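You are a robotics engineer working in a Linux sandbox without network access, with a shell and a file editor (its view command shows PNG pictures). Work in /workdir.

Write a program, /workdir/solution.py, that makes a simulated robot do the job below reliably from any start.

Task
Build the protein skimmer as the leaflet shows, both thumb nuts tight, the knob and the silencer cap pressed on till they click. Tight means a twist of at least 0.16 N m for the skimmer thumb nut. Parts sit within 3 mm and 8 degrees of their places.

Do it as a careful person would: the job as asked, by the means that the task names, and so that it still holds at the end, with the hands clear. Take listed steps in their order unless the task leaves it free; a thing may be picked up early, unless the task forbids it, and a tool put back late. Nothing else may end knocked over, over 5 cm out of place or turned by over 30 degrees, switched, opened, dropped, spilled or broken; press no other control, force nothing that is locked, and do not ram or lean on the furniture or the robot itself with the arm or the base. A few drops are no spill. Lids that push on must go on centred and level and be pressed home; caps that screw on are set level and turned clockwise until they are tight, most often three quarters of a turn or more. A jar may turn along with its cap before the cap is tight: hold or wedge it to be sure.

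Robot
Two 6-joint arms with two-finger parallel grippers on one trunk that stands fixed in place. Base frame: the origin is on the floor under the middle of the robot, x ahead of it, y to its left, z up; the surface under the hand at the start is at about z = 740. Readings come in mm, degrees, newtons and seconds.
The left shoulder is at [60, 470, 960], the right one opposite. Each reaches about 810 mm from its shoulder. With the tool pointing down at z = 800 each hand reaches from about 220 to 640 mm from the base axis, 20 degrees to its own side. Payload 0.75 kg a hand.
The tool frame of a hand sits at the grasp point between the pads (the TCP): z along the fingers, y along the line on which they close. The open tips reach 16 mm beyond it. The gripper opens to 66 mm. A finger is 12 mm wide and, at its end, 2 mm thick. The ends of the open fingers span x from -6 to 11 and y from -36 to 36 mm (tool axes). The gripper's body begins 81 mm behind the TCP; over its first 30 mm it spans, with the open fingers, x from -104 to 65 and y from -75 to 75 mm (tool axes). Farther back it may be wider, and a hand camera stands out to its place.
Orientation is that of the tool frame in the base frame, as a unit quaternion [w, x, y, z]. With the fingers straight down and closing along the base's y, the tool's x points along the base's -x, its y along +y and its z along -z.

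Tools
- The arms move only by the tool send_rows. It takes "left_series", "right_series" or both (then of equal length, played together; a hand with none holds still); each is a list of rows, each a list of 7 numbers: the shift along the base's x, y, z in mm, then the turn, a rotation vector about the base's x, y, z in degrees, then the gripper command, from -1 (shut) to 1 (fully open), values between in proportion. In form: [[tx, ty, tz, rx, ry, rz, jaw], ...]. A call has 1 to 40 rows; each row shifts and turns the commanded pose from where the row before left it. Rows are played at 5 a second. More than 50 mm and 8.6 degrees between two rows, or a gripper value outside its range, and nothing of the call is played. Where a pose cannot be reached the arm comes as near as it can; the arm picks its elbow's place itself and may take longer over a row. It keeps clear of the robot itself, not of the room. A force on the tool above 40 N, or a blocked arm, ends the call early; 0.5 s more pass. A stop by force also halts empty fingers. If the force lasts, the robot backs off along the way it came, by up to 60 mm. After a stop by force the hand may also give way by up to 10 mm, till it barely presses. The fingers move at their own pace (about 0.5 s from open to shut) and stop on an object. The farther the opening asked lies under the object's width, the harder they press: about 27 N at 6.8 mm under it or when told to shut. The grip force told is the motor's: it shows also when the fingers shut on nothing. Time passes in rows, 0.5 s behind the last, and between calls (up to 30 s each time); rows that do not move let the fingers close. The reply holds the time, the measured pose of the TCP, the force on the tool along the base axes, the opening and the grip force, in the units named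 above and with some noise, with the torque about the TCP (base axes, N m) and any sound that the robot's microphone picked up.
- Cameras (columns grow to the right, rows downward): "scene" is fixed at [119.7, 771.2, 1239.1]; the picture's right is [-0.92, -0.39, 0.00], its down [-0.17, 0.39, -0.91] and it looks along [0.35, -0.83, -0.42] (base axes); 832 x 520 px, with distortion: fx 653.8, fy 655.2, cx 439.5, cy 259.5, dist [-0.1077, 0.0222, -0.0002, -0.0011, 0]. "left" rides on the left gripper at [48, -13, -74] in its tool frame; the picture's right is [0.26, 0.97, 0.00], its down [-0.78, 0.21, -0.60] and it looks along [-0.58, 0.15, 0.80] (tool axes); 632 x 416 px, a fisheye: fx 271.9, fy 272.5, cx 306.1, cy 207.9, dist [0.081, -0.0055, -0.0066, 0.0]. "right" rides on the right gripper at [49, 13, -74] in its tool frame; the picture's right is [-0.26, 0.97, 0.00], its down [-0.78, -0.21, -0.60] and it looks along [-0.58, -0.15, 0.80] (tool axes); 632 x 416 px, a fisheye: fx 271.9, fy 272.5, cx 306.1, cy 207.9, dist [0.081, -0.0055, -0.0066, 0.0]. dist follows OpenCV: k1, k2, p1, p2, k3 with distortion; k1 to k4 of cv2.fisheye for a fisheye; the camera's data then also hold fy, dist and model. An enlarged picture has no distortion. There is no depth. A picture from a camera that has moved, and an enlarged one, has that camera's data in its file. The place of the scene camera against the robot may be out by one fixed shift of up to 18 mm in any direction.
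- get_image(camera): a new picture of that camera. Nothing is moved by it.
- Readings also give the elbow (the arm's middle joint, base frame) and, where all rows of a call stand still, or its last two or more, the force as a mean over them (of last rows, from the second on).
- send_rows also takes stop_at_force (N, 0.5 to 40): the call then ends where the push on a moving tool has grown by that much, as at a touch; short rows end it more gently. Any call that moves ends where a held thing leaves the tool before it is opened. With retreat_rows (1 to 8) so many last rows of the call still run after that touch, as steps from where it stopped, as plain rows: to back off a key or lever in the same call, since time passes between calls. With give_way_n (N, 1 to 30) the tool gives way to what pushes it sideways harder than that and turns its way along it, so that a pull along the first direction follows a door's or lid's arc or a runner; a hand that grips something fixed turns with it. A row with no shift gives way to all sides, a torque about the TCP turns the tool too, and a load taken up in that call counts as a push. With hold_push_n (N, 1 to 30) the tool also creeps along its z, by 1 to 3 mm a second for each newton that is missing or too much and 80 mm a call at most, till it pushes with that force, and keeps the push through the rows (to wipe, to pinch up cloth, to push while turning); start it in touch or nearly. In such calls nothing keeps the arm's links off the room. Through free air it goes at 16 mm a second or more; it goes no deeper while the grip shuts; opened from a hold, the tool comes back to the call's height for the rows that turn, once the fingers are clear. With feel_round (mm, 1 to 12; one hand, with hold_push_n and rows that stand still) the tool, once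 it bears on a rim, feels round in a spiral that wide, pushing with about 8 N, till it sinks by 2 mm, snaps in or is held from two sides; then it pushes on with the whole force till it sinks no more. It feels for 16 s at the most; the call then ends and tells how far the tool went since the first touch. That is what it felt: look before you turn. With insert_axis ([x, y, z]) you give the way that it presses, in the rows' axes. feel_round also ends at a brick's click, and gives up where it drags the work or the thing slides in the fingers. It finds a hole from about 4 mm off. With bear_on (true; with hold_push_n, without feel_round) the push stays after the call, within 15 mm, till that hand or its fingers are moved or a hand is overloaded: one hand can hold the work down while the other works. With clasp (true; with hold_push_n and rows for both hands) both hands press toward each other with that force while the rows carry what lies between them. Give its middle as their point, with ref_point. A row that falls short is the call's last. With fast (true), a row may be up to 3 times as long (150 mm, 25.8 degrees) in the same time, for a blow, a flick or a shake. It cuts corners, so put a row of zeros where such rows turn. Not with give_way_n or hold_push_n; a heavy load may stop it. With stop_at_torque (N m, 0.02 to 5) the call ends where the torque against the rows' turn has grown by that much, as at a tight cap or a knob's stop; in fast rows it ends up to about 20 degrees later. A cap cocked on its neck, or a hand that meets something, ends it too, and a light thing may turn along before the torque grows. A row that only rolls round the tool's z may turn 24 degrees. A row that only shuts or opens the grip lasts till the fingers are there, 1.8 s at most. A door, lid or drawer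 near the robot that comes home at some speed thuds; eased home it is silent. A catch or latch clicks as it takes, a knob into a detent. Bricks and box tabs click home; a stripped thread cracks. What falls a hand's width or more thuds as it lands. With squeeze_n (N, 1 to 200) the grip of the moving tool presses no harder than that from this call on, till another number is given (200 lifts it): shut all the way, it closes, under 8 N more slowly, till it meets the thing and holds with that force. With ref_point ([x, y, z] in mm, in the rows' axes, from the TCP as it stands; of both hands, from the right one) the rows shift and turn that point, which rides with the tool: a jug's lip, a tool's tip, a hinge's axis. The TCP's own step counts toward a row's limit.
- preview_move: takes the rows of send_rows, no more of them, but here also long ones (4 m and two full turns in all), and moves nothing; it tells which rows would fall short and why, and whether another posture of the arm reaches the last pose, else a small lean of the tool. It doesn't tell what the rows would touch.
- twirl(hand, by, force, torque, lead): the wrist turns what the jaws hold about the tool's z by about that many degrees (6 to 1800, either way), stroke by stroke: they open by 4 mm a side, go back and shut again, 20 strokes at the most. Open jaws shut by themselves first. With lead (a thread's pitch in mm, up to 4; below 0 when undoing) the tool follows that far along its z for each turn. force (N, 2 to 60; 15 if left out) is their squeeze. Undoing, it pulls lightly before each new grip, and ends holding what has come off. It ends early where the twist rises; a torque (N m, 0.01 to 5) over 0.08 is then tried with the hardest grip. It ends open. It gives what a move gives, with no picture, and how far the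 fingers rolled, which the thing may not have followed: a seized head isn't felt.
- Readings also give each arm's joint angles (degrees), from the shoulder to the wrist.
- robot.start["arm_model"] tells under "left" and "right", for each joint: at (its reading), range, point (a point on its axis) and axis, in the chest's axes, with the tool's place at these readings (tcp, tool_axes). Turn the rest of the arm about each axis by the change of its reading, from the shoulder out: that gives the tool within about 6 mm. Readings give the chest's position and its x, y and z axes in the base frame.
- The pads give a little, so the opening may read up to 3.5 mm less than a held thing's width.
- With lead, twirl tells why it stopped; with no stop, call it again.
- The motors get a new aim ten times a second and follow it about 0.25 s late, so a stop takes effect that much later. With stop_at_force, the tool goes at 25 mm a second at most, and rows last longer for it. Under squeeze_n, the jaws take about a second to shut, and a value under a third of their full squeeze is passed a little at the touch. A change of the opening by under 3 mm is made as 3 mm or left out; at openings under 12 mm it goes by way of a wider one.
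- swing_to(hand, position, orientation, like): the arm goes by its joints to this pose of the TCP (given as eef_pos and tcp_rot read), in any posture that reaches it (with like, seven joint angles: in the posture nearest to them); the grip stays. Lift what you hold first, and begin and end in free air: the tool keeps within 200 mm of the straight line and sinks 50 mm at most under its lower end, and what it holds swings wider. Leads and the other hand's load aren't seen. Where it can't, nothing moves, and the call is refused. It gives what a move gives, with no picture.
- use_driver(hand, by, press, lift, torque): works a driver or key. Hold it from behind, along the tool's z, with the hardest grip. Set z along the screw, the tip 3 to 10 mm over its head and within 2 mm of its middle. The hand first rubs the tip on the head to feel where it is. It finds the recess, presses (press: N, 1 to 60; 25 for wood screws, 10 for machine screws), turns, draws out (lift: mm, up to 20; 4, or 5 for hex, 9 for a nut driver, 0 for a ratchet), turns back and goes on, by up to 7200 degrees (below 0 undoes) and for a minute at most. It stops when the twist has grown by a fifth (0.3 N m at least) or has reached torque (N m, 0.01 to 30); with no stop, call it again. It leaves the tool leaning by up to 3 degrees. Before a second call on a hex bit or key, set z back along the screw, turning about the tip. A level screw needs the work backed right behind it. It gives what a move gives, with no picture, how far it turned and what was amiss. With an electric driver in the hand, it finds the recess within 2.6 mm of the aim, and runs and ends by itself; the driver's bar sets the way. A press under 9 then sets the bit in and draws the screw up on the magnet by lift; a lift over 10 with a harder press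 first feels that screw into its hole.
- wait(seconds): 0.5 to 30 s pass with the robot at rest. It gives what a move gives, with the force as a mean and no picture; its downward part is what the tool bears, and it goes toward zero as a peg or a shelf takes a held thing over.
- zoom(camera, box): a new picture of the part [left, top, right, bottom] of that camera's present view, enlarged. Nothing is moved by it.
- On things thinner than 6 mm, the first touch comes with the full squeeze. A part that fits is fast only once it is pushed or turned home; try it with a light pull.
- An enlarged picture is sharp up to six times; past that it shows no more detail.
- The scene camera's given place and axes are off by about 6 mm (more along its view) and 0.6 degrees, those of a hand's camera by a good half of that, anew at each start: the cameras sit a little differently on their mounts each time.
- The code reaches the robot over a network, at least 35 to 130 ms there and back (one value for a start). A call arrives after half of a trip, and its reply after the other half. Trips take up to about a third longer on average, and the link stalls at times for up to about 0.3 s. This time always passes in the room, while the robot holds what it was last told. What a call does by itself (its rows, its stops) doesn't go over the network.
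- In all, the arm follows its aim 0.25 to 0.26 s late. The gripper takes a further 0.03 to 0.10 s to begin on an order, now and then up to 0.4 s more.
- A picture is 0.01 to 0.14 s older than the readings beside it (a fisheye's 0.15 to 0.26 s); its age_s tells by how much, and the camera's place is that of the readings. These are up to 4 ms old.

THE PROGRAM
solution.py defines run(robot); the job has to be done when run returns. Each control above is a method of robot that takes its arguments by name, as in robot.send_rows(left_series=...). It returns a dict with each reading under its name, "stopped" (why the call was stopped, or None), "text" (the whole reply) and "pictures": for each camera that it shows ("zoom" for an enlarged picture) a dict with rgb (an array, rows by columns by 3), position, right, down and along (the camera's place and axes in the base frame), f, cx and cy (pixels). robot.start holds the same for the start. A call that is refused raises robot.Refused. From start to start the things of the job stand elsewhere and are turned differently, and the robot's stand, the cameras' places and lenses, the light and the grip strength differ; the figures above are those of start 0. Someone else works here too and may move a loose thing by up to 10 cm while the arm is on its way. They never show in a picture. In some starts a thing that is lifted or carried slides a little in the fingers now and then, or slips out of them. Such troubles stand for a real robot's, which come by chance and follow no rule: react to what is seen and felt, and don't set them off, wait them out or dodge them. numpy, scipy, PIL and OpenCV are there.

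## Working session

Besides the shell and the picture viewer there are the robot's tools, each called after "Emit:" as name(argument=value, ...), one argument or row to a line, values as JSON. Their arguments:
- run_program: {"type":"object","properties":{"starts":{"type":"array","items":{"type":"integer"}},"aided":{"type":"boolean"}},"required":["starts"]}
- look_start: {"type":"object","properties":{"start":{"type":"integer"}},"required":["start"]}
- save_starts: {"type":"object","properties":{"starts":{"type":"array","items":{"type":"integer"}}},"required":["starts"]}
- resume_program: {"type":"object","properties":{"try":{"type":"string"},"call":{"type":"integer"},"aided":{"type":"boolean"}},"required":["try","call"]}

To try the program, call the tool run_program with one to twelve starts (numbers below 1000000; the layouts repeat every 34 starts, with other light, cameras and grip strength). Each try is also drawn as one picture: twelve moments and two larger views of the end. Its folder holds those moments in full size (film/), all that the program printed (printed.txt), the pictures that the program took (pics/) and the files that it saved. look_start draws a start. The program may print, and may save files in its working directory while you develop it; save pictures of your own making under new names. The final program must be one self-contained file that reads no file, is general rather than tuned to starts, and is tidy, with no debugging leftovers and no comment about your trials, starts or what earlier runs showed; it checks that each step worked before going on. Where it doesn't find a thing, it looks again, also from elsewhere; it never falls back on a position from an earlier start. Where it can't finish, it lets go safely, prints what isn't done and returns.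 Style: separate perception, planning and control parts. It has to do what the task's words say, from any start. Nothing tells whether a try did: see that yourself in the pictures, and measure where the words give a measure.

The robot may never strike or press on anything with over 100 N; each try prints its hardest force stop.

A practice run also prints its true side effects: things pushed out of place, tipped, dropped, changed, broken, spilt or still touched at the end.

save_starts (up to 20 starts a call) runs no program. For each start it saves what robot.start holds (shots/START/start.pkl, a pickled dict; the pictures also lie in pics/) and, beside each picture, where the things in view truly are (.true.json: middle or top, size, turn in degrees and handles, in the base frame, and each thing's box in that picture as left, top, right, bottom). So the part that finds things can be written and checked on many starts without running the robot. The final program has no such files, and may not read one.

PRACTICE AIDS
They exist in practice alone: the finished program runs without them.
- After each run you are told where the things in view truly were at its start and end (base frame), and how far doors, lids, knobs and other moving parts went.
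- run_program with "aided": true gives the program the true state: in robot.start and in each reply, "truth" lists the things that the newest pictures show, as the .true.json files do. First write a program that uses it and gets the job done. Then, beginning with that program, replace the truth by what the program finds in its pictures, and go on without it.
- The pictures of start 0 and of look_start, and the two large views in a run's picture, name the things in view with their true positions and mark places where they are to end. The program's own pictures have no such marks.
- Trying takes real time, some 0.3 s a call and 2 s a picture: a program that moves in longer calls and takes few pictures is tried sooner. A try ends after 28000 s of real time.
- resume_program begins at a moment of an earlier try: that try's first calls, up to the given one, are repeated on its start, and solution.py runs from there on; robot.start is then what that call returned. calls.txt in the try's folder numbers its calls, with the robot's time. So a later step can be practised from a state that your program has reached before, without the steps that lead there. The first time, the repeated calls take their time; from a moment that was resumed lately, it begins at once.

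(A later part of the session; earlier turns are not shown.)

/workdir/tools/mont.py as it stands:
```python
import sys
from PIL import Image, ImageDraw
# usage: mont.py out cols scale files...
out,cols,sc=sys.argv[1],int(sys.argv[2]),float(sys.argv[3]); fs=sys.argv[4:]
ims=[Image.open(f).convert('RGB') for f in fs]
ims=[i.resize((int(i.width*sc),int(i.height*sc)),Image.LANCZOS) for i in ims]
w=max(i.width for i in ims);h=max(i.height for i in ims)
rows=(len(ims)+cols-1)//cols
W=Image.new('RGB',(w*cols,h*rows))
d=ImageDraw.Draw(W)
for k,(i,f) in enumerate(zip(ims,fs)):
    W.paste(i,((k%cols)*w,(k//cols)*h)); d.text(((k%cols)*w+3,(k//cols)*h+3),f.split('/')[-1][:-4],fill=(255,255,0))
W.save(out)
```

View /tmp/m.png

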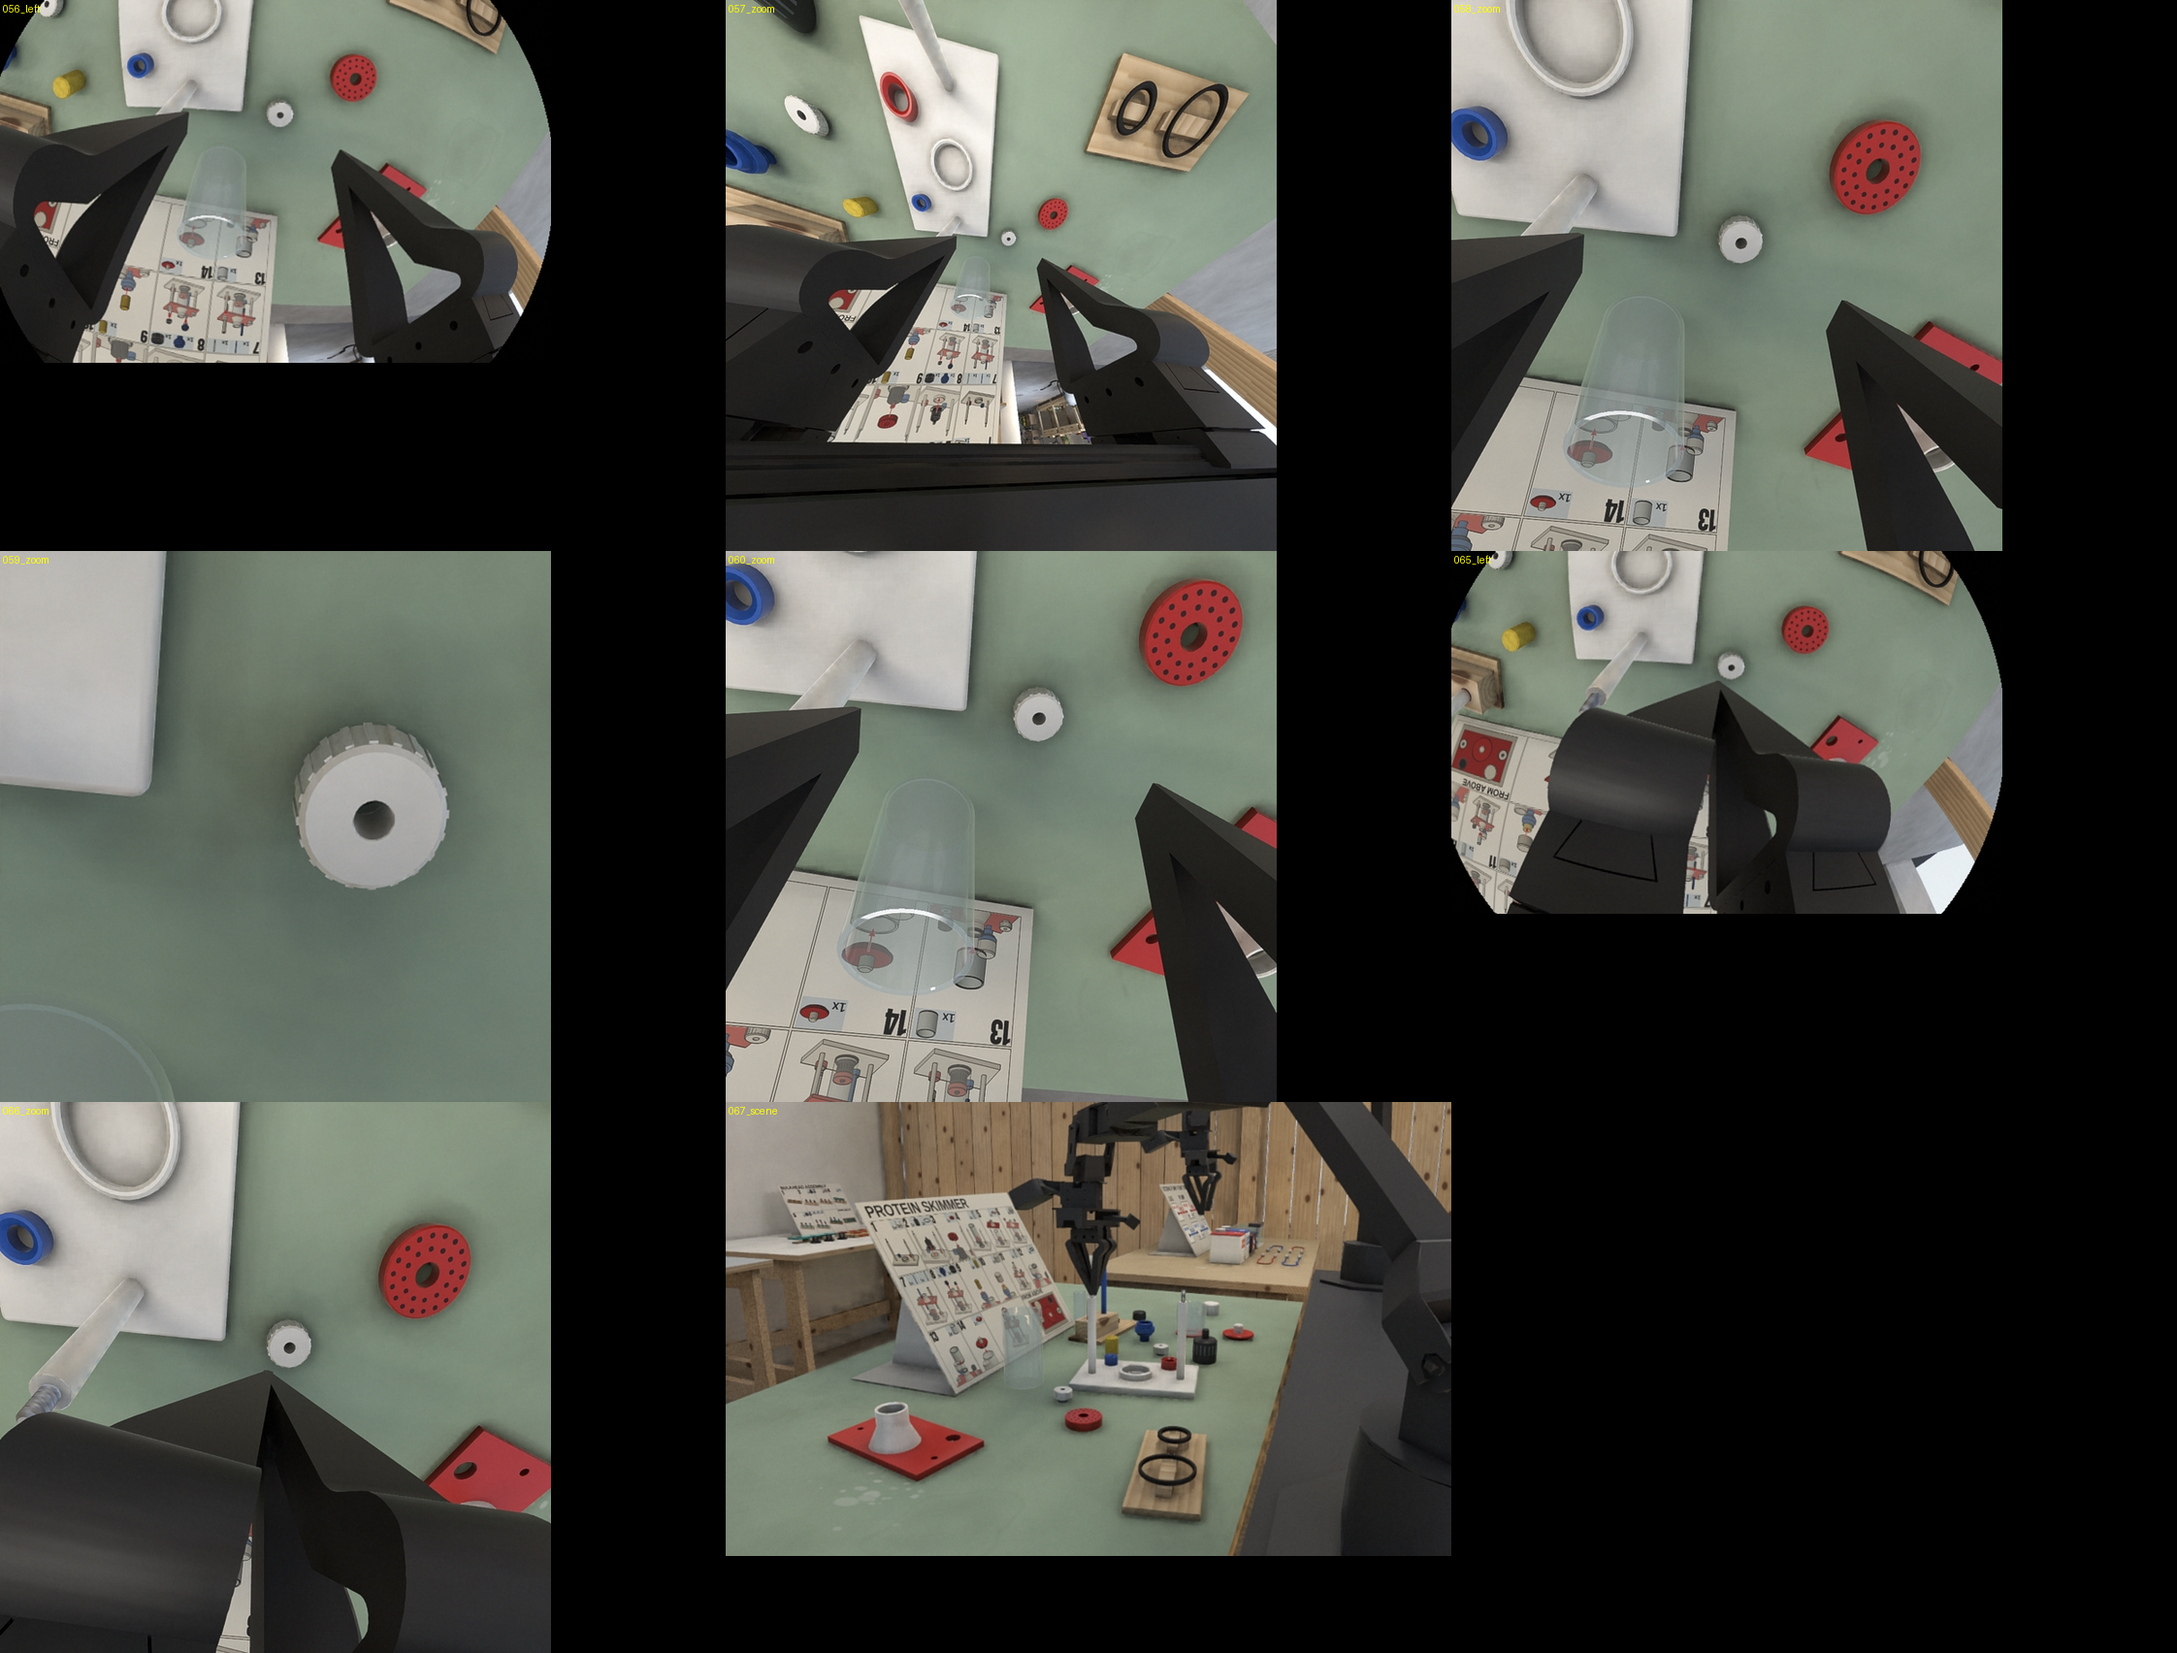

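```bash
cd /workdir
python3 - <<'E'
import json,numpy as np
S={'L':np.array([60,470]),'R':np.array([60,-470])}
import collections
A=collections.defaultdict(list)
for i in range(20):
    T=json.load(open(f'/workdir/shots/{i}/pics/000_scene.true.json'))['things']
    b=[t for t in T if t['name']=='skimmer base'][0]
    c=np.array(b['centre'][:2]); a=np.radians(b['yaw']); u=np.array([np.cos(a),np.sin(a)])
    print(i,c,b['yaw'],'centre',[int(np.linalg.norm(c-s)) for s in S.values()],'posts',[[int(np.linalg.norm(c+k*65*u-s)) for s in S.values()] for k in (1,-1)])
    for t in T:
        p=np.array(t['centre'][:2]); A[t['name']].append([*p,min(np.linalg.norm(p-s) for s in S.values())])
for k,v in A.items():
    v=np.array(v); print(k,v.min(0).round(),v.max(0).round())
E
python3 tools/mont.py /tmp/m.png 4 0.55 shots/{6,7,8,9,10,11,12,13,14,15,16,17}/pics/000_scene.png
```

```text
0 [ 492. -105.] -7.0 centre [719, 565] posts [[765, 611], [675, 523]]
1 [538.  33.] 89.0 centre [647, 693] posts [[606, 743], [692, 647]]
2 [423.  88.] 179.0 centre [526, 665] posts [[483, 633], [574, 702]]
3 [405.   3.] -170.0 centre [580, 585] posts [[554, 540], [612, 633]]
4 [593.  61.] 92.0 centre [671, 752] posts [[632, 798], [714, 709]]
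5 [538.  32.] -93.0 centre [648, 693] posts [[691, 645], [609, 743]]
6 [372. -61.] -68.0 centre [615, 514] posts [[680, 484], [551, 550]]
7 [451.   8.] -97.0 centre [605, 617] posts [[651, 563], [563, 673]]
8 [505.   9.] 92.0 centre [640, 653] posts [[594, 701], [690, 609]]
9 [477. -28.] -178.0 centre [649, 607] posts [[611, 563], [691, 655]]
10 [484. -45.] -86.0 centre [667, 600] posts [[721, 559], [615, 644]]
11 [402. -51.] 89.0 centre [623, 540] posts [[570, 593], [677, 491]]
12 [469.  65.] -2.0 centre [575, 673] posts [[624, 713], [529, 637]]
13 [462.  39.] -100.0 centre [589, 648] posts [[630, 592], [552, 706]]
14 [450.  48.] 93.0 centre [574, 648] posts [[526, 699], [625, 600]]
15 [460. -82.] -92.0 centre [681, 557] posts [[734, 512], [631, 605]]
16 [489.  31.] -179.0 centre [613, 659] posts [[571, 618], [660, 704]]
17 [460. -67.] -95.0 centre [669, 567] posts [[719, 519], [622, 619]]
18 [492.  43.] -89.0 centre [607, 670] posts [[655, 623], [562, 720]]
19 [449.  26.] -91.0 centre [590, 630] posts [[639, 579], [543, 683]]
skimmer base [ 372. -105.  514.] [593.  88. 672.]
large seal [278. 140. 280.] [412. 354. 415.]
skimmer pump [ 317. -129.  262.] [636. 454. 716.]
bubble plate [ 292. -136.  301.] [623. 518. 701.]
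body tube [317.  55. 295.] [624. 464. 638.]
cone plate [497. 156. 474.] [646. 346. 629.]
outlet pipe [ 479. -284.  492.] [648. -55. 675.]
air pipe [ 484. -334.  489.] [ 646. -105.  644.]
air silencer [ 306. -359.  299.] [ 656. -106.  690.]
silencer foam [ 283. -431.  319.] [712. 138. 711.]
neck tube [ 315. -494.  353.] [632. -44. 660.]
small seal [292.  61. 315.] [413. 275. 488.]
collection cup [ 356. -484.  298.] [734. -54. 678.]
cup lid [ 301. -482.  295.] [596.  44. 676.]
skimmer thumb nut [ 291. -287.  322.] [657. 363. 717.]
```

View /tmp/m.png

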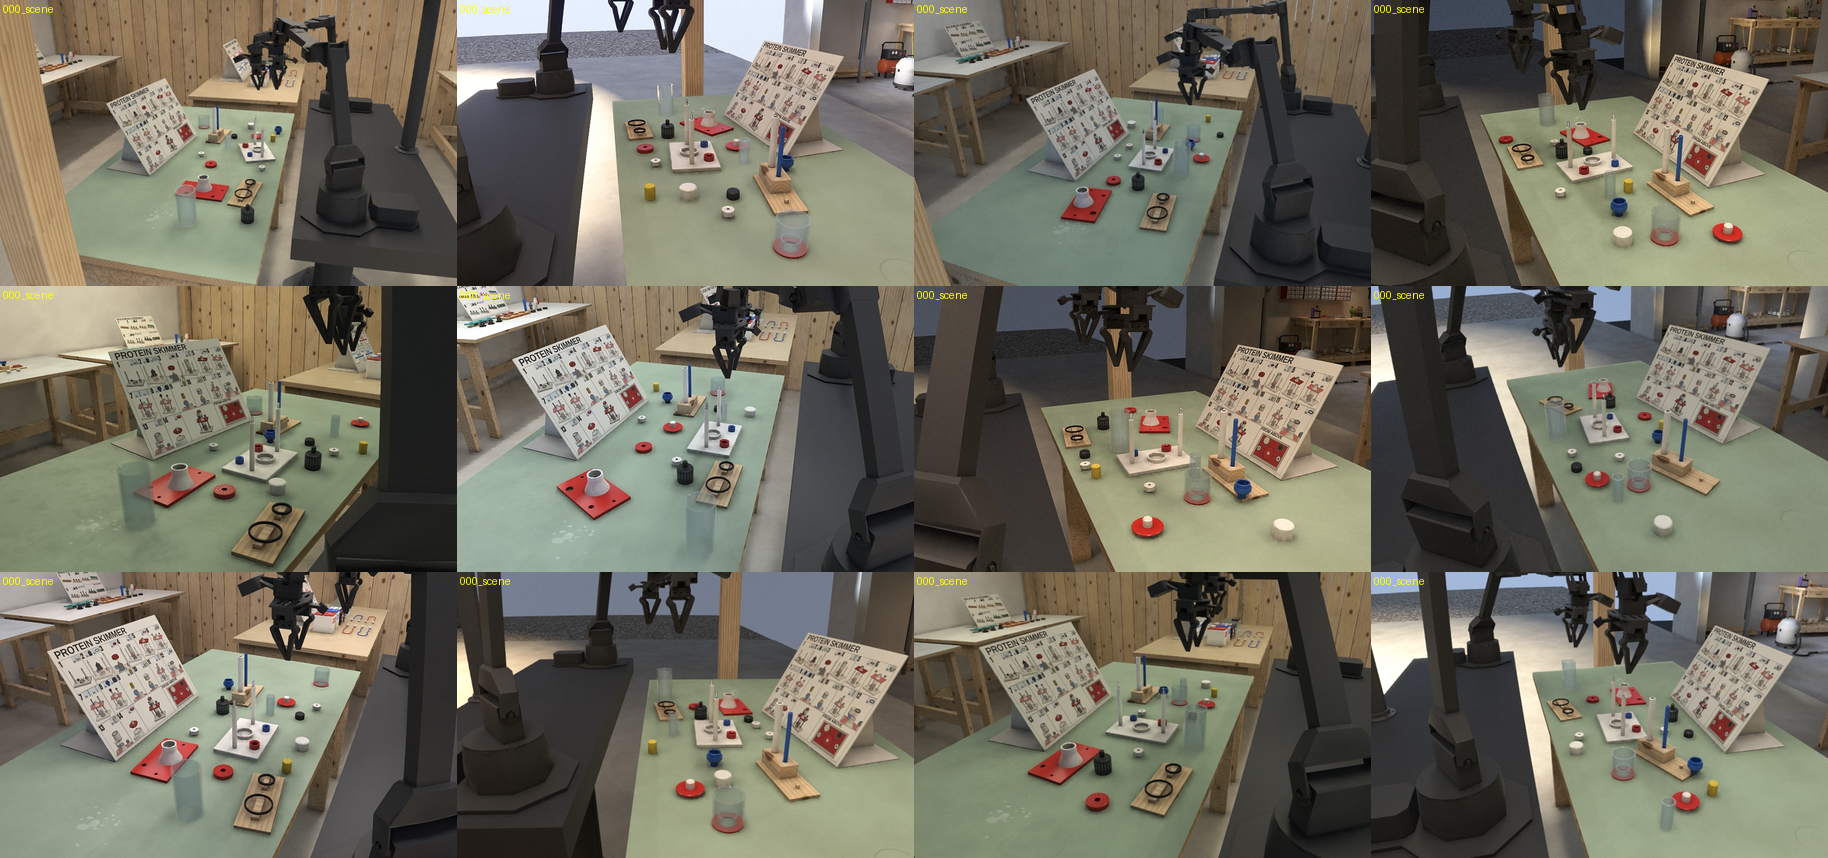

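```bash
cd /workdir; mkdir -p src exp; cat > src/a_geom.py <<'E'
import math

import cv2
import numpy as np
from scipy import ndimage

# ======================================================================
# Geometry and kinematics
# ======================================================================

EX, EY, EZ = np.eye(3)
DEG = math.pi / 180


def unit(v):
    v = np.asarray(v, float)
    return v / np.maximum(np.linalg.norm(v, axis=-1, keepdims=True), 1e-12)


def norm(v):
    return float(np.linalg.norm(v))


def rot(vector):
    """Rotation matrix of a rotation vector in radians."""
    return cv2.Rodrigues(np.asarray(vector, float).reshape(3, 1))[0]


def rotvec(matrix):
    skew = np.array([matrix[2, 1] - matrix[1, 2], matrix[0, 2] - matrix[2, 0], matrix[1, 0] - matrix[0, 1]]) / 2
    sine, cosine = norm(skew), (np.trace(matrix) - 1) / 2
    if cosine < -0.9:
        return cv2.Rodrigues(np.ascontiguousarray(matrix))[0].ravel()
    return skew if sine < 1e-9 else skew * (math.atan2(sine, cosine) / sine)


def rot_y(a):
    c, s = math.cos(a), math.sin(a)
    return np.array([[c, 0, s], [0, 1, 0], [-s, 0, c]])


def rot_z(a):
    c, s = math.cos(a), math.sin(a)
    return np.array([[c, -s, 0], [s, c, 0], [0, 0, 1]])


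def pose(position=(0, 0, 0), rotation=None):
    T = np.eye(4)
    T[:3, 3] = position
    if rotation is not None:
        T[:3, :3] = rotation
    return T


def inv(T):
    return pose(-T[:3, :3].T @ T[:3, 3], T[:3, :3].T)


def apply(T, points):
    return np.asarray(points, float) @ T[:3, :3].T + T[:3, 3]


def shifted(T, by):
    return pose(T[:3, 3] + by, T[:3, :3])


def nudged(T, twist):
    """The pose shifted by twist[:3] and turned about its own origin by twist[3:], in the outer axes."""
    return pose(T[:3, 3] + twist[:3], rot(twist[3:]) @ T[:3, :3])


def twist_between(A, B):
    return np.concatenate([B[:3, 3] - A[:3, 3], rotvec(B[:3, :3] @ A[:3, :3].T)])


def turn_onto(a, b):
    """The least rotation that takes direction a to direction b."""
    axis = np.cross(a, b)
    return rot(unit(axis) * math.atan2(norm(axis), np.dot(a, b)))


def angle_between(a, b):
    return math.atan2(norm(np.cross(a, b)), np.dot(a, b))


def wrap(angle):
    return (angle + math.pi) % (2 * math.pi) - math.pi


def yaw_of(T):
    return math.atan2(T[1, 0], T[0, 0])


def from_quaternion(q):
    q = unit(q)
    return rot(unit(q[1:]) * 2 * math.atan2(norm(q[1:]), q[0]))


def to_quaternion(R):
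    v = rotvec(R)
    return [math.cos(norm(v) / 2), *(unit(v) * math.sin(norm(v) / 2))]


class Kinematics:
    """One arm: waist, shoulder, elbow, forearm roll, wrist pitch and wrist roll, in radians."""

    UPPER = np.array([59.55, 0.0, 300.0])
    FOREARM = 300.0
    HAND = 199.75
    LOW = np.radians([-172, -101, 13, -172, -102, -172])
    HIGH = np.radians([172, 68, 175, 172, 123, 172])

    def __init__(self, side, shoulder):
        self.shoulder = np.asarray(shoulder, float)
        mirror = -1.0 if side == "left" else 1.0
        self.signs = np.array([mirror, 1, 1, mirror, 1, mirror])

    def from_reading(self, degrees):
        return np.radians(np.delete(degrees, 2)) * self.signs

    def chain(self, q):
        """Points on the joints' axes, the axes, and the tool's pose."""
        R1 = rot_z(q[0])
        elbow = self.shoulder + R1 @ rot_y(q[1]) @ self.UPPER
        R3 = R1 @ rot_y(q[1] + q[2])
        wrist = elbow + R3[:, 2] * self.FOREARM
        R4 = R3 @ rot_z(q[3])
        R6 = R4 @ rot_y(q[4]) @ rot_z(q[5])
        points = np.array([self.shoulder, self.shoulder, elbow, wrist, wrist, wrist])
        axes = np.array([EZ, R1[:, 1], R1[:, 1], R3[:, 2], R4[:, 1], R6[:, 2]])
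        return points, axes, pose(wrist + R6[:, 2] * self.HAND, R6)

    def forward(self, q):
        return self.chain(q)[2]

    def jacobian(self, q):
        points, axes, T = self.chain(q)
        return np.vstack([np.cross(axes, T[:3, 3] - points).T, axes.T])

    def inverse(self, T, limits=True):
        """Joint angles with the elbow up and the wrist bent down, or None."""
        w = T[:3, 3] - T[:3, 2] * self.HAND - self.shoulder
        out, span, upper = math.hypot(w[0], w[1]), norm(w), norm(self.UPPER)
        cosine = (span ** 2 - upper ** 2 - self.FOREARM ** 2) / (2 * upper * self.FOREARM)
        if abs(cosine) >= 1:
            return None
        bend, crank = math.acos(cosine), math.atan2(self.UPPER[0], self.UPPER[2])
        q0 = math.atan2(w[1], w[0])
        q1 = math.atan2(out, w[2]) - math.atan2(self.FOREARM * math.sin(bend), upper + self.FOREARM * cosine) - crank
        q2 = bend + crank
        W = (rot_z(q0) @ rot_y(q1 + q2)).T @ T[:3, :3]
        q = np.array([q0, q1, q2, math.atan2(W[1, 2], W[0, 2]), math.acos(min(1.0, max(-1.0, W[2, 2]))),
                      math.atan2(W[2, 1], -W[2, 0])])
        if limits and (np.any(q < self.LOW) or np.any(q > self.HIGH)):
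            return None
        return q
E
cat > exp/common.py <<'E'

import pickle, time
np.set_printoptions(precision=2, suppress=True, linewidth=200)
class Rec:
    def __init__(s, robot):
        s.r=robot; s.start=robot.start; s.Refused=robot.Refused; s.log=[]; s.n=0; s.tag=None
        s.log.append(dict(n=0,call='start',kw={},rep={k:v for k,v in robot.start.items() if k!='pictures'},tag=None))
    def __getattr__(s,name):
        f=getattr(s.r,name)
        def g(**kw):
            s.n+=1
            r=f(**kw)
            rep={k:v for k,v in r.items() if k!='pictures'}
            rep['pictures']=r.get('pictures',{})
            s.log.append(dict(n=s.n,call=name,kw=kw,rep=rep,tag=s.tag)); return r
        return g
    def save(s): pickle.dump(s.log,open('log.pkl','wb'))
def readq(kin,r,side):
    q=kin.from_reading(r[side+'_joint angles']); q0=q.copy()
    T=pose(r[side+'_eef_pos'],from_quaternion(r[side+'_tcp_rot']))
    w=np.array([1/.07]*3+[1/.0007]*3)
    A=np.vstack([kin.jacobian(q)*w[:,None],np.eye(6)/(0.035*DEG)])
    b=np.concatenate([twist_between(kin.forward(q),T)*w,np.zeros(6)])
    return q+np.linalg.lstsq(A,b,rcond=None)[0]
def tool(p,az,lean,roll=0):
    return pose(p,rot_z(az*DEG)@rot_y(math.pi-lean*DEG)@rot_z(roll*DEG))
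class SArm:
    def __init__(s,robot,side):
        s.r=robot; s.side=side; s.kin=Kinematics(side,[60,470 if side=='left' else -470,960]); s.jaw=1
        s.take(robot.start); s.cmd=s.T.copy()
    def take(s,r):
        s.rep=r; s.T=pose(r[s.side+'_eef_pos'],from_quaternion(r[s.side+'_tcp_rot'])); s.q=readq(s.kin,r,s.side)
        if hasattr(s,'cmd'): s.r.log[-1]['cmd']=s.cmd.copy(); s.r.log[-1]['side']=s.side
        if r['stopped']: print('STOP',s.r.n,r['stopped'])
    def radial(s,p,lean,roll=0,daz=0):
        d=np.array(p)-s.kin.shoulder
        return tool(p,math.atan2(d[1],d[0])/DEG+daz,lean,roll)
    def swing(s,T):
        r=s.r.swing_to(hand=s.side,position=T[:3,3].tolist(),orientation=[float(x) for x in to_quaternion(T[:3,:3])]); s.cmd=T.copy(); s.take(r)
    def play(s,Ts,**k):
        rows=[]
        for T in Ts:
            t=twist_between(s.cmd,T); rows.append([*map(float,t[:3]),*map(float,t[3:]/DEG),float(s.jaw)]); s.cmd=T.copy()
        r=s.r.send_rows(**{s.side+'_series':rows},**k); s.take(r); return r
    def line(s,T,step=40,**k):
        t=twist_between(s.cmd,T); n=max(1,int(math.ceil(max(norm(t[:3])/step,norm(t[3:])/DEG/8))))
        return s.play([nudged(s.cmd,t*(i+1)/n) for i in range(n)],**k)
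    def joint(s,qs,**k):
        return s.play([s.kin.forward(q) for q in qs],**k)
def run(robot):
    rec=Rec(robot)
    try: main(rec)
    finally: rec.save()
E
cat > exp/e1.py <<'E'
def main(r):
    L=SArm(r,'left')
    for P in (L.radial([400,60,1000],35),L.radial([380,330,900],0),L.radial([520,-20,1020],70)):
        t=time.time()
        r.tag='swing'; L.swing(P); q0=L.kin.inverse(P,False); print('q0',q0/DEG,(L.q-q0)/DEG,time.time()-t,L.rep['time'])
        r.tag='wait'; L.take(r.wait(seconds=3)); print((L.q-q0)/DEG)
        sg=np.array([1,1,-1,1,1,1])
        r.tag='tri'
        for a in [.3,.6,.9,1.2,1.5,1.8,2.1,2.4,2.1,1.8,1.5,1.2,.9,.6,.3,0,-.3,-.6,-.9,-1.2,-.9,-.6,-.3,0,.3,.6,.9,1.2,1.5]:
            q=q0+sg*a*DEG; L.joint([q])
        r.tag='dither'
        for sign in (1,-1):
          for rep in (1,2):
            L.joint([q0+sign*sg*2.5*DEG*k/3 for k in (1,2,3)]); L.joint([q0+sign*sg*2.5*DEG*k/3 for k in (2,1,0)]); print('pre',(L.q-q0)/DEG)
            amp=np.array([.3,.6,-1.2,.5,.7,.4])*DEG
            L.joint([q0+amp*a for a in [1,-.9,.8,-.7,.6,-.5,.4,-.3,0] for _ in range(rep)]); print('dith',rep,(L.q-q0)/DEG)
        L.take(r.wait(seconds=10)); print('wait',(L.q-q0)/DEG)
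E
cat > tools/mk.sh <<'E'
cd /workdir; cat src/a_geom.py exp/common.py "$@" > solution.py
E
sh tools/mk.sh exp/e1.py
```

```text
(no output)
```

Emit:
run_program(
  starts=[3,0],
)

```text
start 3: the program ran to its end; ended at 185 s after 132 calls; force stops 0; side effects: none; picture: runs/004_start3/film.png
truly, at the start (base frame, mm): skimmer base middle [405.0, 3.0, 812.0], turned -170.0 degrees; large seal middle [278.0, 281.0, 759.0], turned -80.0 degrees; skimmer pump middle [330.0, -129.0, 768.0], turned -18.0 degrees; bubble plate middle [416.0, 174.0, 746.0], turned 84.0 degrees; body tube middle [558.0, 72.0, 795.0], turned 22.0 degrees; cone plate middle [585.0, 306.0, 765.0], turned 169.0 degrees; outlet pipe middle [556.0, -178.0, 823.0], turned -96.0 degrees; air pipe middle [550.0, -228.0, 820.0], turned -96.0 degrees; air silencer middle [461.0, -208.0, 758.0], turned 146.0 degrees; silencer foam middle [487.0, -105.0, 756.0], turned 20.0 degrees; neck tube middle [632.0, -297.0, 772.0], turned -82.0 degrees; small seal middle [292.0, 203.0, 759.0], turned -80.0 degrees; collection cup middle [392.0, -288.0, 770.0], turned -70.0 degrees; cup lid middle [301.0, -297.0, 753.0], turned -97.0 degrees; skimmer thumb nut middle [474.0, 114.0, 748.0], turned 1.0 degrees; skimmer thumb nut middle [408.0, -137.0, 748.0], turned -145.0 degrees
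truly, at the end (base frame, mm): skimmer base middle [405.0, 3.0, 812.0], turned -170.0 degrees; large seal middle [278.0, 281.0, 759.0], turned -80.0 degrees; skimmer pump middle [330.0, -129.0, 768.0], turned -18.0 degrees; bubble plate middle [416.0, 174.0, 746.0], turned 84.0 degrees; body tube middle [558.0, 72.0, 795.0], turned 22.0 degrees; cone plate middle [585.0, 306.0, 765.0], turned 169.0 degrees; outlet pipe middle [556.0, -178.0, 823.0], turned -96.0 degrees; air pipe middle [550.0, -228.0, 820.0], turned -96.0 degrees; air silencer middle [461.0, -208.0, 758.0], turned 146.0 degrees; silencer foam middle [487.0, -105.0, 756.0], turned 20.0 degrees; neck tube middle [632.0, -297.0, 772.0], turned -82.0 degrees; small seal middle [292.0, 203.0, 759.0], turned -80.0 degrees; collection cup middle [392.0, -288.0, 770.0], turned -70.0 degrees; cup lid middle [301.0, -297.0, 753.0], turned -97.0 degrees; skimmer thumb nut middle [474.0, 114.0, 748.0], turned 1.0 degrees; skimmer thumb nut middle [408.0, -137.0, 748.0], turned -145.0 degrees
q0 [-50.33  13.4   90.96  -0.    40.64  -0.  ] [-0.33  1.9  -0.07  0.08  0.43 -0.33] 1.2637605667114258 1.8
[-0.29  1.8   0.09  0.05  0.33 -0.24]
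pre [ 0.13  1.67  0.14  0.56  0.49 -0.13]
dith 1 [ 0.15  1.39  0.64 -0.    0.05  0.09]
pre [0.3  1.88 0.05 0.26 0.38 0.29]
dith 2 [ 0.06  1.41  0.74 -0.02 -0.14  0.09]
pre [-0.15  0.2   1.39 -0.31 -0.2  -0.11]
dith 1 [-0.14  0.67  0.63 -0.11  0.2   0.18]
pre [-0.37  0.37  1.16 -0.18 -0.03 -0.18]
dith 2 [-0.05  0.99  0.45  0.07  0.28 -0.12]
wait [-0.05  1.    0.41  0.07  0.27 -0.12]
q0 [-23.63   6.05 114.46   0.    59.49  -0.  ] [-0.13  1.53 -0.14 -0.1  -0.13  0.2 ] 1.4020006656646729 63.3
[-0.12  1.27  0.25 -0.1  -0.1   0.2 ]
pre [ 0.49  1.59 -0.18  0.07  0.29  0.77]
dith 1 [ 0.42  1.03  0.35 -0.13 -0.09  0.3 ]
pre [ 0.19  1.37  0.24  0.38 -0.11  0.28]
dith 2 [-0.04  0.78  0.51  0.17 -0.11 -0.21]
pre [-0.31  0.3   0.84 -0.28 -0.22 -0.39]
dith 1 [-0.1   0.65  0.24 -0.22  0.01  0.19]
pre [-0.23  0.26  0.77 -0.28  0.22 -0.19]
dith 2 [ 0.1   0.84  0.36 -0.11  0.1   0.14]
wait [ 0.04  0.8   0.26 -0.04  0.19  0.04]
q0 [-46.81  30.11  79.63   0.     0.26  -0.  ] [ 0.14  0.48  1.01  3.6   0.91 -3.6 ] 1.5286891460418701 125.1
[ 0.13  0.57  0.79  3.77  0.85 -3.93]
pre [ 0.28  2.04  0.31 -1.49  0.47  1.51]
dith 1 [ 0.29  1.76  0.65 -0.91  0.34  0.99]
pre [ 0.28  2.26 -0.02  2.07  0.64 -2.13]
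dith 2 [ 0.14  1.68  0.4   2.58  0.34 -2.72]
pre [-0.28  0.51  1.08  0.19  0.32 -0.01]
dith 1 [-0.19  1.    0.45 -1.32  0.63  1.18]
pre [-0.19  0.57  1.29 -2.89 -0.15  2.71]
dith 2 [ 0.    1.2   0.22 -2.59  0.31  2.71]
wait [ 0.02  1.22  0.23 -2.84  0.33  2.96]

start 0: the program ran to its end; ended at 187 s after 132 calls; force stops 0; side effects: none; picture: runs/004_start0/film.png
truly, at the start (base frame, mm): skimmer base middle [492.0, -105.0, 812.0], turned -7.0 degrees; large seal middle [345.0, 172.0, 759.0], turned -68.0 degrees; skimmer pump middle [518.0, 64.0, 768.0], turned -173.0 degrees; bubble plate middle [331.0, -136.0, 746.0], turned -123.0 degrees; body tube middle [400.0, 340.0, 795.0], turned 173.0 degrees; cone plate middle [554.0, 265.0, 765.0], turned -27.0 degrees; outlet pipe middle [648.0, -250.0, 823.0], turned -93.0 degrees; air pipe middle [646.0, -300.0, 820.0], turned -93.0 degrees; air silencer middle [535.0, -296.0, 758.0], turned -121.0 degrees; silencer foam middle [533.0, -372.0, 756.0], turned -167.0 degrees; neck tube middle [427.0, -430.0, 772.0], turned -23.0 degrees; small seal middle [376.0, 98.0, 759.0], turned -68.0 degrees; collection cup middle [356.0, -437.0, 770.0], turned 93.0 degrees; cup lid middle [434.0, -344.0, 753.0], turned 103.0 degrees; skimmer thumb nut middle [451.0, 13.0, 748.0], turned -155.0 degrees; skimmer thumb nut middle [295.0, -250.0, 748.0], turned -5.0 degrees
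truly, at the end (base frame, mm): skimmer base middle [492.0, -105.0, 812.0], turned -7.0 degrees; large seal middle [345.0, 172.0, 759.0], turned -68.0 degrees; skimmer pump middle [518.0, 64.0, 768.0], turned -173.0 degrees; bubble plate middle [331.0, -136.0, 746.0], turned -123.0 degrees; body tube middle [400.0, 340.0, 795.0], turned 173.0 degrees; cone plate middle [554.0, 265.0, 765.0], turned -27.0 degrees; outlet pipe middle [648.0, -250.0, 823.0], turned -93.0 degrees; air pipe middle [646.0, -300.0, 820.0], turned -93.0 degrees; air silencer middle [535.0, -296.0, 758.0], turned -121.0 degrees; silencer foam middle [533.0, -372.0, 756.0], turned -167.0 degrees; neck tube middle [427.0, -430.0, 772.0], turned -23.0 degrees; small seal middle [376.0, 98.0, 759.0], turned -68.0 degrees; collection cup middle [356.0, -437.0, 770.0], turned 93.0 degrees; cup lid middle [434.0, -344.0, 753.0], turned 103.0 degrees; skimmer thumb nut middle [451.0, 13.0, 748.0], turned -155.0 degrees; skimmer thumb nut middle [295.0, -250.0, 748.0], turned -5.0 degrees
q0 [-50.33  13.4   90.96  -0.    40.64  -0.  ] [-0.09  1.78  0.01 -0.31  0.54  0.27] 1.5117018222808838 2.1
[-0.07  1.7   0.12 -0.32  0.46  0.31]
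pre [0.22 1.87 0.03 0.33 0.34 0.25]
dith 1 [ 0.09  1.41  0.65  0.12  0.16 -0.2 ]
pre [0.25 1.6  0.33 0.12 0.14 0.39]
dith 2 [-0.01  1.18  0.8   0.22  0.13 -0.2 ]
pre [-0.17  0.29  1.35 -0.2  -0.14 -0.42]
dith 1 [ 0.1   0.83  0.53 -0.16  0.07  0.36]
pre [-0.22  0.39  1.09 -0.21 -0.05 -0.12]
dith 2 [ 0.06  1.04  0.6  -0.09 -0.05  0.2 ]
wait [ 0.06  1.02  0.56 -0.1  -0.06  0.21]
q0 [-23.63   6.05 114.46   0.    59.49  -0.  ] [-0.27  1.36  0.02  0.1  -0.3  -0.02] 1.2800350189208984 63.3
[-0.26  1.24  0.15  0.16 -0.22 -0.03]
pre [ 0.19  1.45 -0.04  0.16  0.25  0.17]
dith 1 [0.07 1.18 0.34 0.05 0.   0.14]
pre [ 0.23  1.48 -0.12  0.28  0.38  0.28]
dith 2 [-0.11  0.96  0.35  0.01  0.07  0.08]
pre [-0.36  0.28  0.77 -0.01  0.07 -0.63]
dith 1 [-0.07  0.71  0.23 -0.11  0.01  0.18]
pre [-0.27  0.25  1.03 -0.01 -0.31 -0.53]
dith 2 [ 0.08  0.78  0.45 -0.15  0.07  0.09]
wait [ 0.11  0.76  0.32 -0.14  0.13  0.09]
q0 [-46.81  30.11  79.63   0.     0.26  -0.  ] [ 0.04  0.51  1.02 -0.71  0.64  0.79] 1.624842643737793 125.8
[ 0.04  0.59  0.91 -0.4   0.49  0.6 ]
pre [ 0.16  2.18 -0.04  0.49  0.67 -0.41]
dith 1 [ 0.15  1.97  0.37  3.69  0.61 -3.61]
pre [ 0.16  2.07 -0.03  1.2   0.81 -0.9 ]
dith 2 [ 0.05  1.59  0.6   3.39  0.34 -3.51]
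pre [-0.14  0.44  0.95  3.27  0.53 -3.53]
dith 1 [-0.06  0.93  0.59  0.93  0.23 -0.87]
pre [-0.19  0.55  1.05  0.29  0.02 -0.51]
dith 2 [ 0.06  1.21  0.32  0.87  0.56 -1.13]
wait [ 0.04  1.2   0.39  0.89  0.54 -1.11]
```

```bash
cd /workdir; ls -la --time-style=full-iso runs/*/log.pkl runs/*/solution.py
```

```text
-rw-r--r-- 1 agent agent    611 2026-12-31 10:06:36.792111318 +0000 runs/002_start3/solution.py
-rw-r--r-- 1 agent agent   1907 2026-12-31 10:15:17.210209390 +0000 runs/003_start3/solution.py
-rw-r--r-- 1 agent agent 290692 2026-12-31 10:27:09.924867363 +0000 runs/004_start0/log.pkl
-rw-r--r-- 1 agent agent   8476 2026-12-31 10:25:03.808625747 +0000 runs/004_start0/solution.py
-rw-r--r-- 1 agent agent 290716 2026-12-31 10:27:10.630278577 +0000 runs/004_start3/log.pkl
-rw-r--r-- 1 agent agent   8476 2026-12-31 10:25:03.425027393 +0000 runs/004_start3/solution.py
```

```bash
cd /workdir; python3 -c "import matplotlib" ; cat > tools/plot.py <<'E'
import numpy as np, cv2
COL=[(200,0,0),(0,130,0),(0,0,220),(0,140,200),(160,0,160),(100,100,0),(0,0,0),(120,120,120)]
def panel(series,title='',w=420,h=280,line=True):
    im=np.full((h,w,3),255,np.uint8)
    X=np.concatenate([np.asarray(s[0],float) for s in series]);Y=np.concatenate([np.asarray(s[1],float) for s in series])
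    x0,x1,y0,y1=X.min(),X.max()+1e-9,Y.min(),Y.max()+1e-9
    f=lambda x,y:(int(45+(x-x0)/(x1-x0)*(w-55)),int(h-22-(y-y0)/(y1-y0)*(h-42)))
    def ticks(a,b):
        s=10**np.floor(np.log10((b-a)/3)); s*= 5 if (b-a)/s>20 else 2 if (b-a)/s>8 else 1
        return np.arange(np.ceil(a/s),np.floor(b/s)+1)*s
    for t in ticks(x0,x1): cv2.line(im,f(t,y0),f(t,y1),(225,225,225)); cv2.putText(im,'%g'%t,(f(t,y0)[0]-10,h-6),0,.38,(0,0,0))
    for t in ticks(y0,y1): cv2.line(im,f(x0,t),f(x1,t),(225,225,225)); cv2.putText(im,'%g'%round(t,6),(2,f(x0,t)[1]+4),0,.38,(0,0,0))
    for k,s in enumerate(series):
        P=[f(x,y) for x,y in zip(s[0],s[1])]
        for p in P: cv2.circle(im,p,2,COL[k%8],-1)
        if line: cv2.polylines(im,[np.array(P)],False,COL[k%8],1,16)
    cv2.putText(im,title,(50,13),0,.45,(0,0,0)); return im
def grid(ps,cols,out='/tmp/p.png'):
    while len(ps)%cols: ps=ps+[np.full_like(ps[0],255)]
    cv2.imwrite(out,np.vstack([np.hstack(ps[i:i+cols]) for i in range(0,len(ps),cols)]))
E
cat > /tmp/a.py <<'E'
import sys; sys.path[:0]=['/workdir/tools','/workdir/runs/004_start3']
from solution import *; from plot import *
kin=Kinematics('left',[60,470,960])
ps=[];ps2=[]
D=[]
for run in ('004_start3','004_start0'):
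    log=pickle.load(open(f'/workdir/runs/{run}/log.pkl','rb'))
    E=[twist_between(kin.forward(kin.from_reading(e['rep']['left_joint angles'])),pose(e['rep']['left_eef_pos'],from_quaternion(e['rep']['left_tcp_rot']))) for e in log]
    print(np.mean(E,0),np.std(E,0)*[1,1,1,57,57,57])
    tri=[e for e in log if e['tag']=='tri']
    for k in range(2):
        d=[]
        for e in tri[29*k:29*k+29]:
            q=readq(kin,e['rep'],'left'); qc=kin.inverse(e['cmd'],False); tau=kin.jacobian(q).T@np.r_[np.array(e['rep']['left_force'])/1000,e['rep']['left_ft_torque']]
            d.append([qc/DEG,q/DEG,tau])
        D.append(np.array(d))
for j in range(6):
    ps.append(panel([(d[:,0,j]-d[15,0,j],d[:,1,j]-d[15,0,j]) for d in D],f'q{j} vs cmd'))
    ps2.append(panel([(d[:,1,j]-d[:,0,j],d[:,2,j]) for d in D],f'tau{j} vs q-cmd'))
grid(ps+ps2,3)
E
python3 /tmp/a.py
```

```text
[ 0.07  0.    0.09 -0.   -0.    0.  ] [0.23 0.23 0.37 0.06 0.07 0.06]
[ 0.06 -0.04  0.02 -0.   -0.    0.  ] [0.26 0.25 0.36 0.05 0.07 0.06]Traceback (most recent call last):
  File "<string>", line 1, in <module>
    import matplotlib
ModuleNotFoundError: No module named 'matplotlib'
```

View /tmp/p.png

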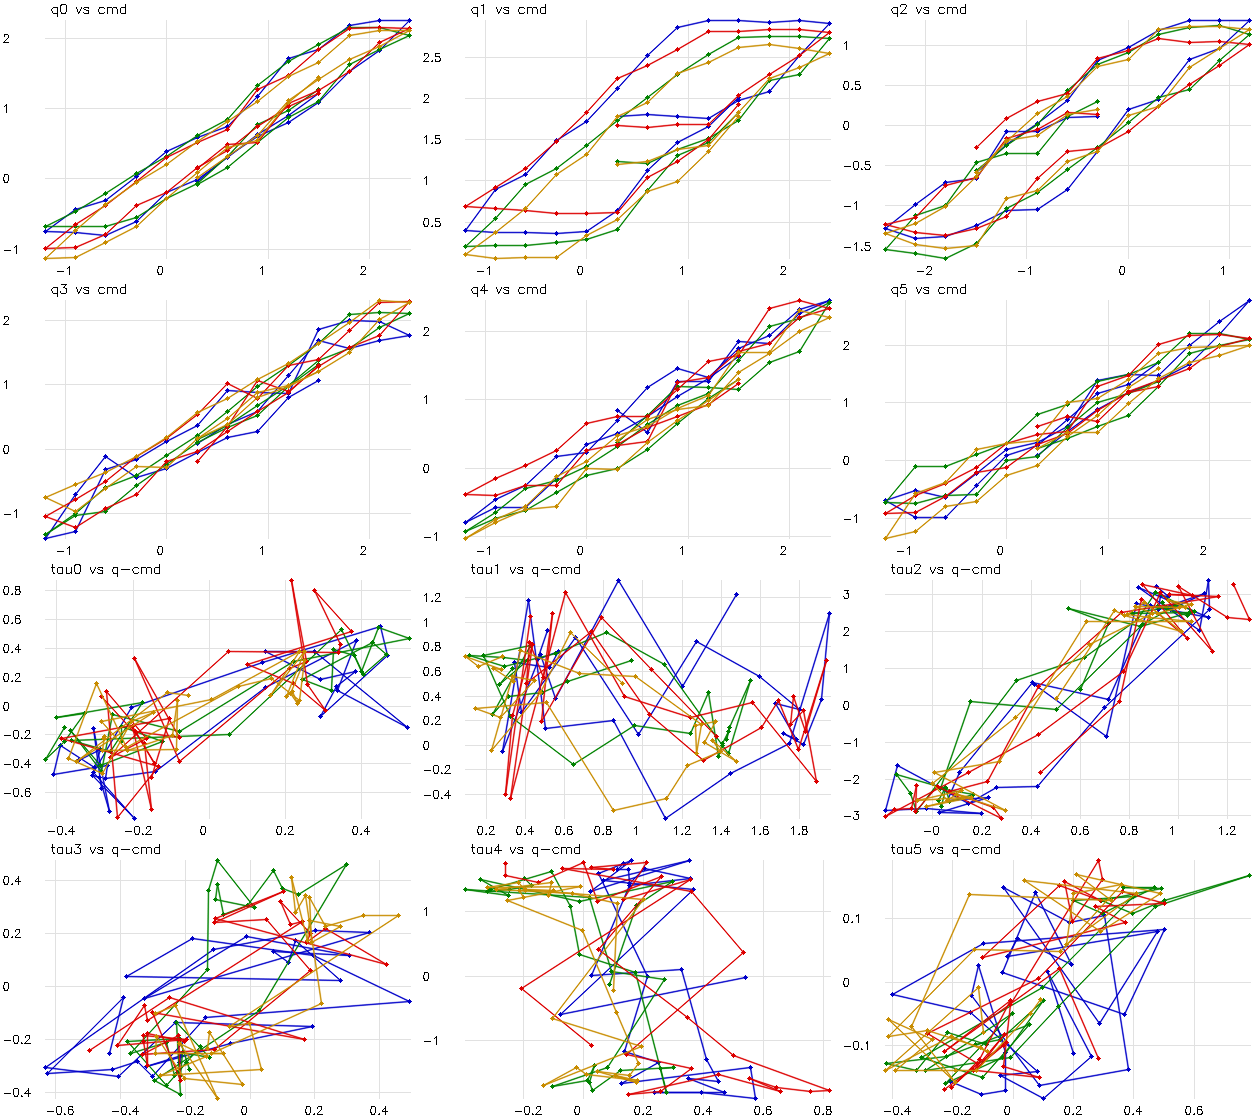

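```bash
cd /workdir
cat >> exp/common.py <<'E'
def fish(pic,d):
    r=math.hypot(d[0],d[1]); th=math.atan2(r,d[2]); k=pic['dist']; td=th*(1+k[0]*th**2+k[1]*th**4+k[2]*th**6)
    return np.array([pic['cx']+pic['f']*td*d[0]/r,pic['cy']+pic['fy']*td*d[1]/r])
def campose(p):
    U,_,V=np.linalg.svd(np.array([p['right'],p['down'],p['along']]).T); return pose(p['position'],U@V)
def zoom_at(r,cam,P,rad,arm=None):
    pic=r.start['pictures'][cam]; C=campose(pic)
    if arm is not None:
        C=arm.T@inv(pose(r.start[cam+'_eef_pos'],from_quaternion(r.start[cam+'_tcp_rot'])))@C
    d=apply(inv(C),P); h,w=pic['rgb'].shape[:2]
    if arm is None:
        x=d[:2]/d[2]; c=np.array([pic['cx'],pic['cy']])+pic['f']*x*(1+pic['dist'][0]*(x@x))
    else: c=fish(pic,d)
    s=rad/norm(d)*pic['f']
    box=[max(0,c[0]-s),max(0,c[1]-s),min(w,c[0]+s),min(h,c[1]+s)]
    try: return r.zoom(camera=cam,box=[int(b) for b in box])
    except r.Refused as e: print('refused',box,e)
def truth(r):
    d={}
    for t in r['truth']:
        n=t['name']
        while n in d: n+='2'
        d[n]=t
    return d
def jmove(A,T):
    q0=A.kin.inverse(A.cmd,False); q1=A.kin.inverse(T,False)
    for n in range(1,41):
        Ts=[A.cmd]+[A.kin.forward(q0+(q1-q0)*(i+1)/n) for i in range(n)]
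        tw=np.array([twist_between(a,b) for a,b in zip(Ts,Ts[1:])])
        if np.linalg.norm(tw[:,:3],axis=1).max()<45 and np.linalg.norm(tw[:,3:],axis=1).max()<8.3*DEG: break
    A.play(Ts[1:])
E
cat > exp/e2.py <<'E'
def main(r):
    tr=truth(r.start); B=np.array(tr['skimmer base']['centre']); B[2]=790
    arms={s:SArm(r,s) for s in ('left','right')}
    rng=np.random.default_rng(int(B[0]))
    for s,A in arms.items(): A.swing(A.radial([300,400 if s=='left' else -400,1050],0))
    for s,A in arms.items():
        n=0
        pic=r.start['pictures'][s]; M=inv(pose(r.start[s+'_eef_pos'],from_quaternion(r.start[s+'_tcp_rot'])))@campose(pic)
        while n<36:
            p=B+rng.uniform([-250,-300,150],[150,300,290])
            T=A.radial(p,rng.uniform(-25,55),rng.normal()*50,rng.normal()*30)
            q=A.kin.inverse(T)
            if q is None or p[0]>560 or p[0]<230 or q[4]<15*DEG or abs(q[3])>70*DEG or abs(q[5])>120*DEG: continue
            d=unit(apply(inv(T@M),B))
            if abs(d[0])>.35 or not -.5<d[1]<-.15: continue
            r.tag='pose'; jmove(A,T); A.take(r.wait(seconds=.5)); zoom_at(r,s,B,135,A); n+=1
        jmove(A,A.radial([300,400 if s=='left' else -400,1050],0))
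        r.tag='fingers'
        for j in (1,0,-1):
            A.jaw=j; A.play([A.cmd]); A.take(r.wait(seconds=.5)); r.zoom(camera=s,box=[130,80,480,330])
        A.jaw=1; A.play([A.cmd])
    r.tag='parts'
    for n,t in tr.items(): zoom_at(r,'scene',t['centre'],max(t['size'])*.55+8)
E
sh tools/mk.sh exp/e2.py
```

```text
(no output)
```

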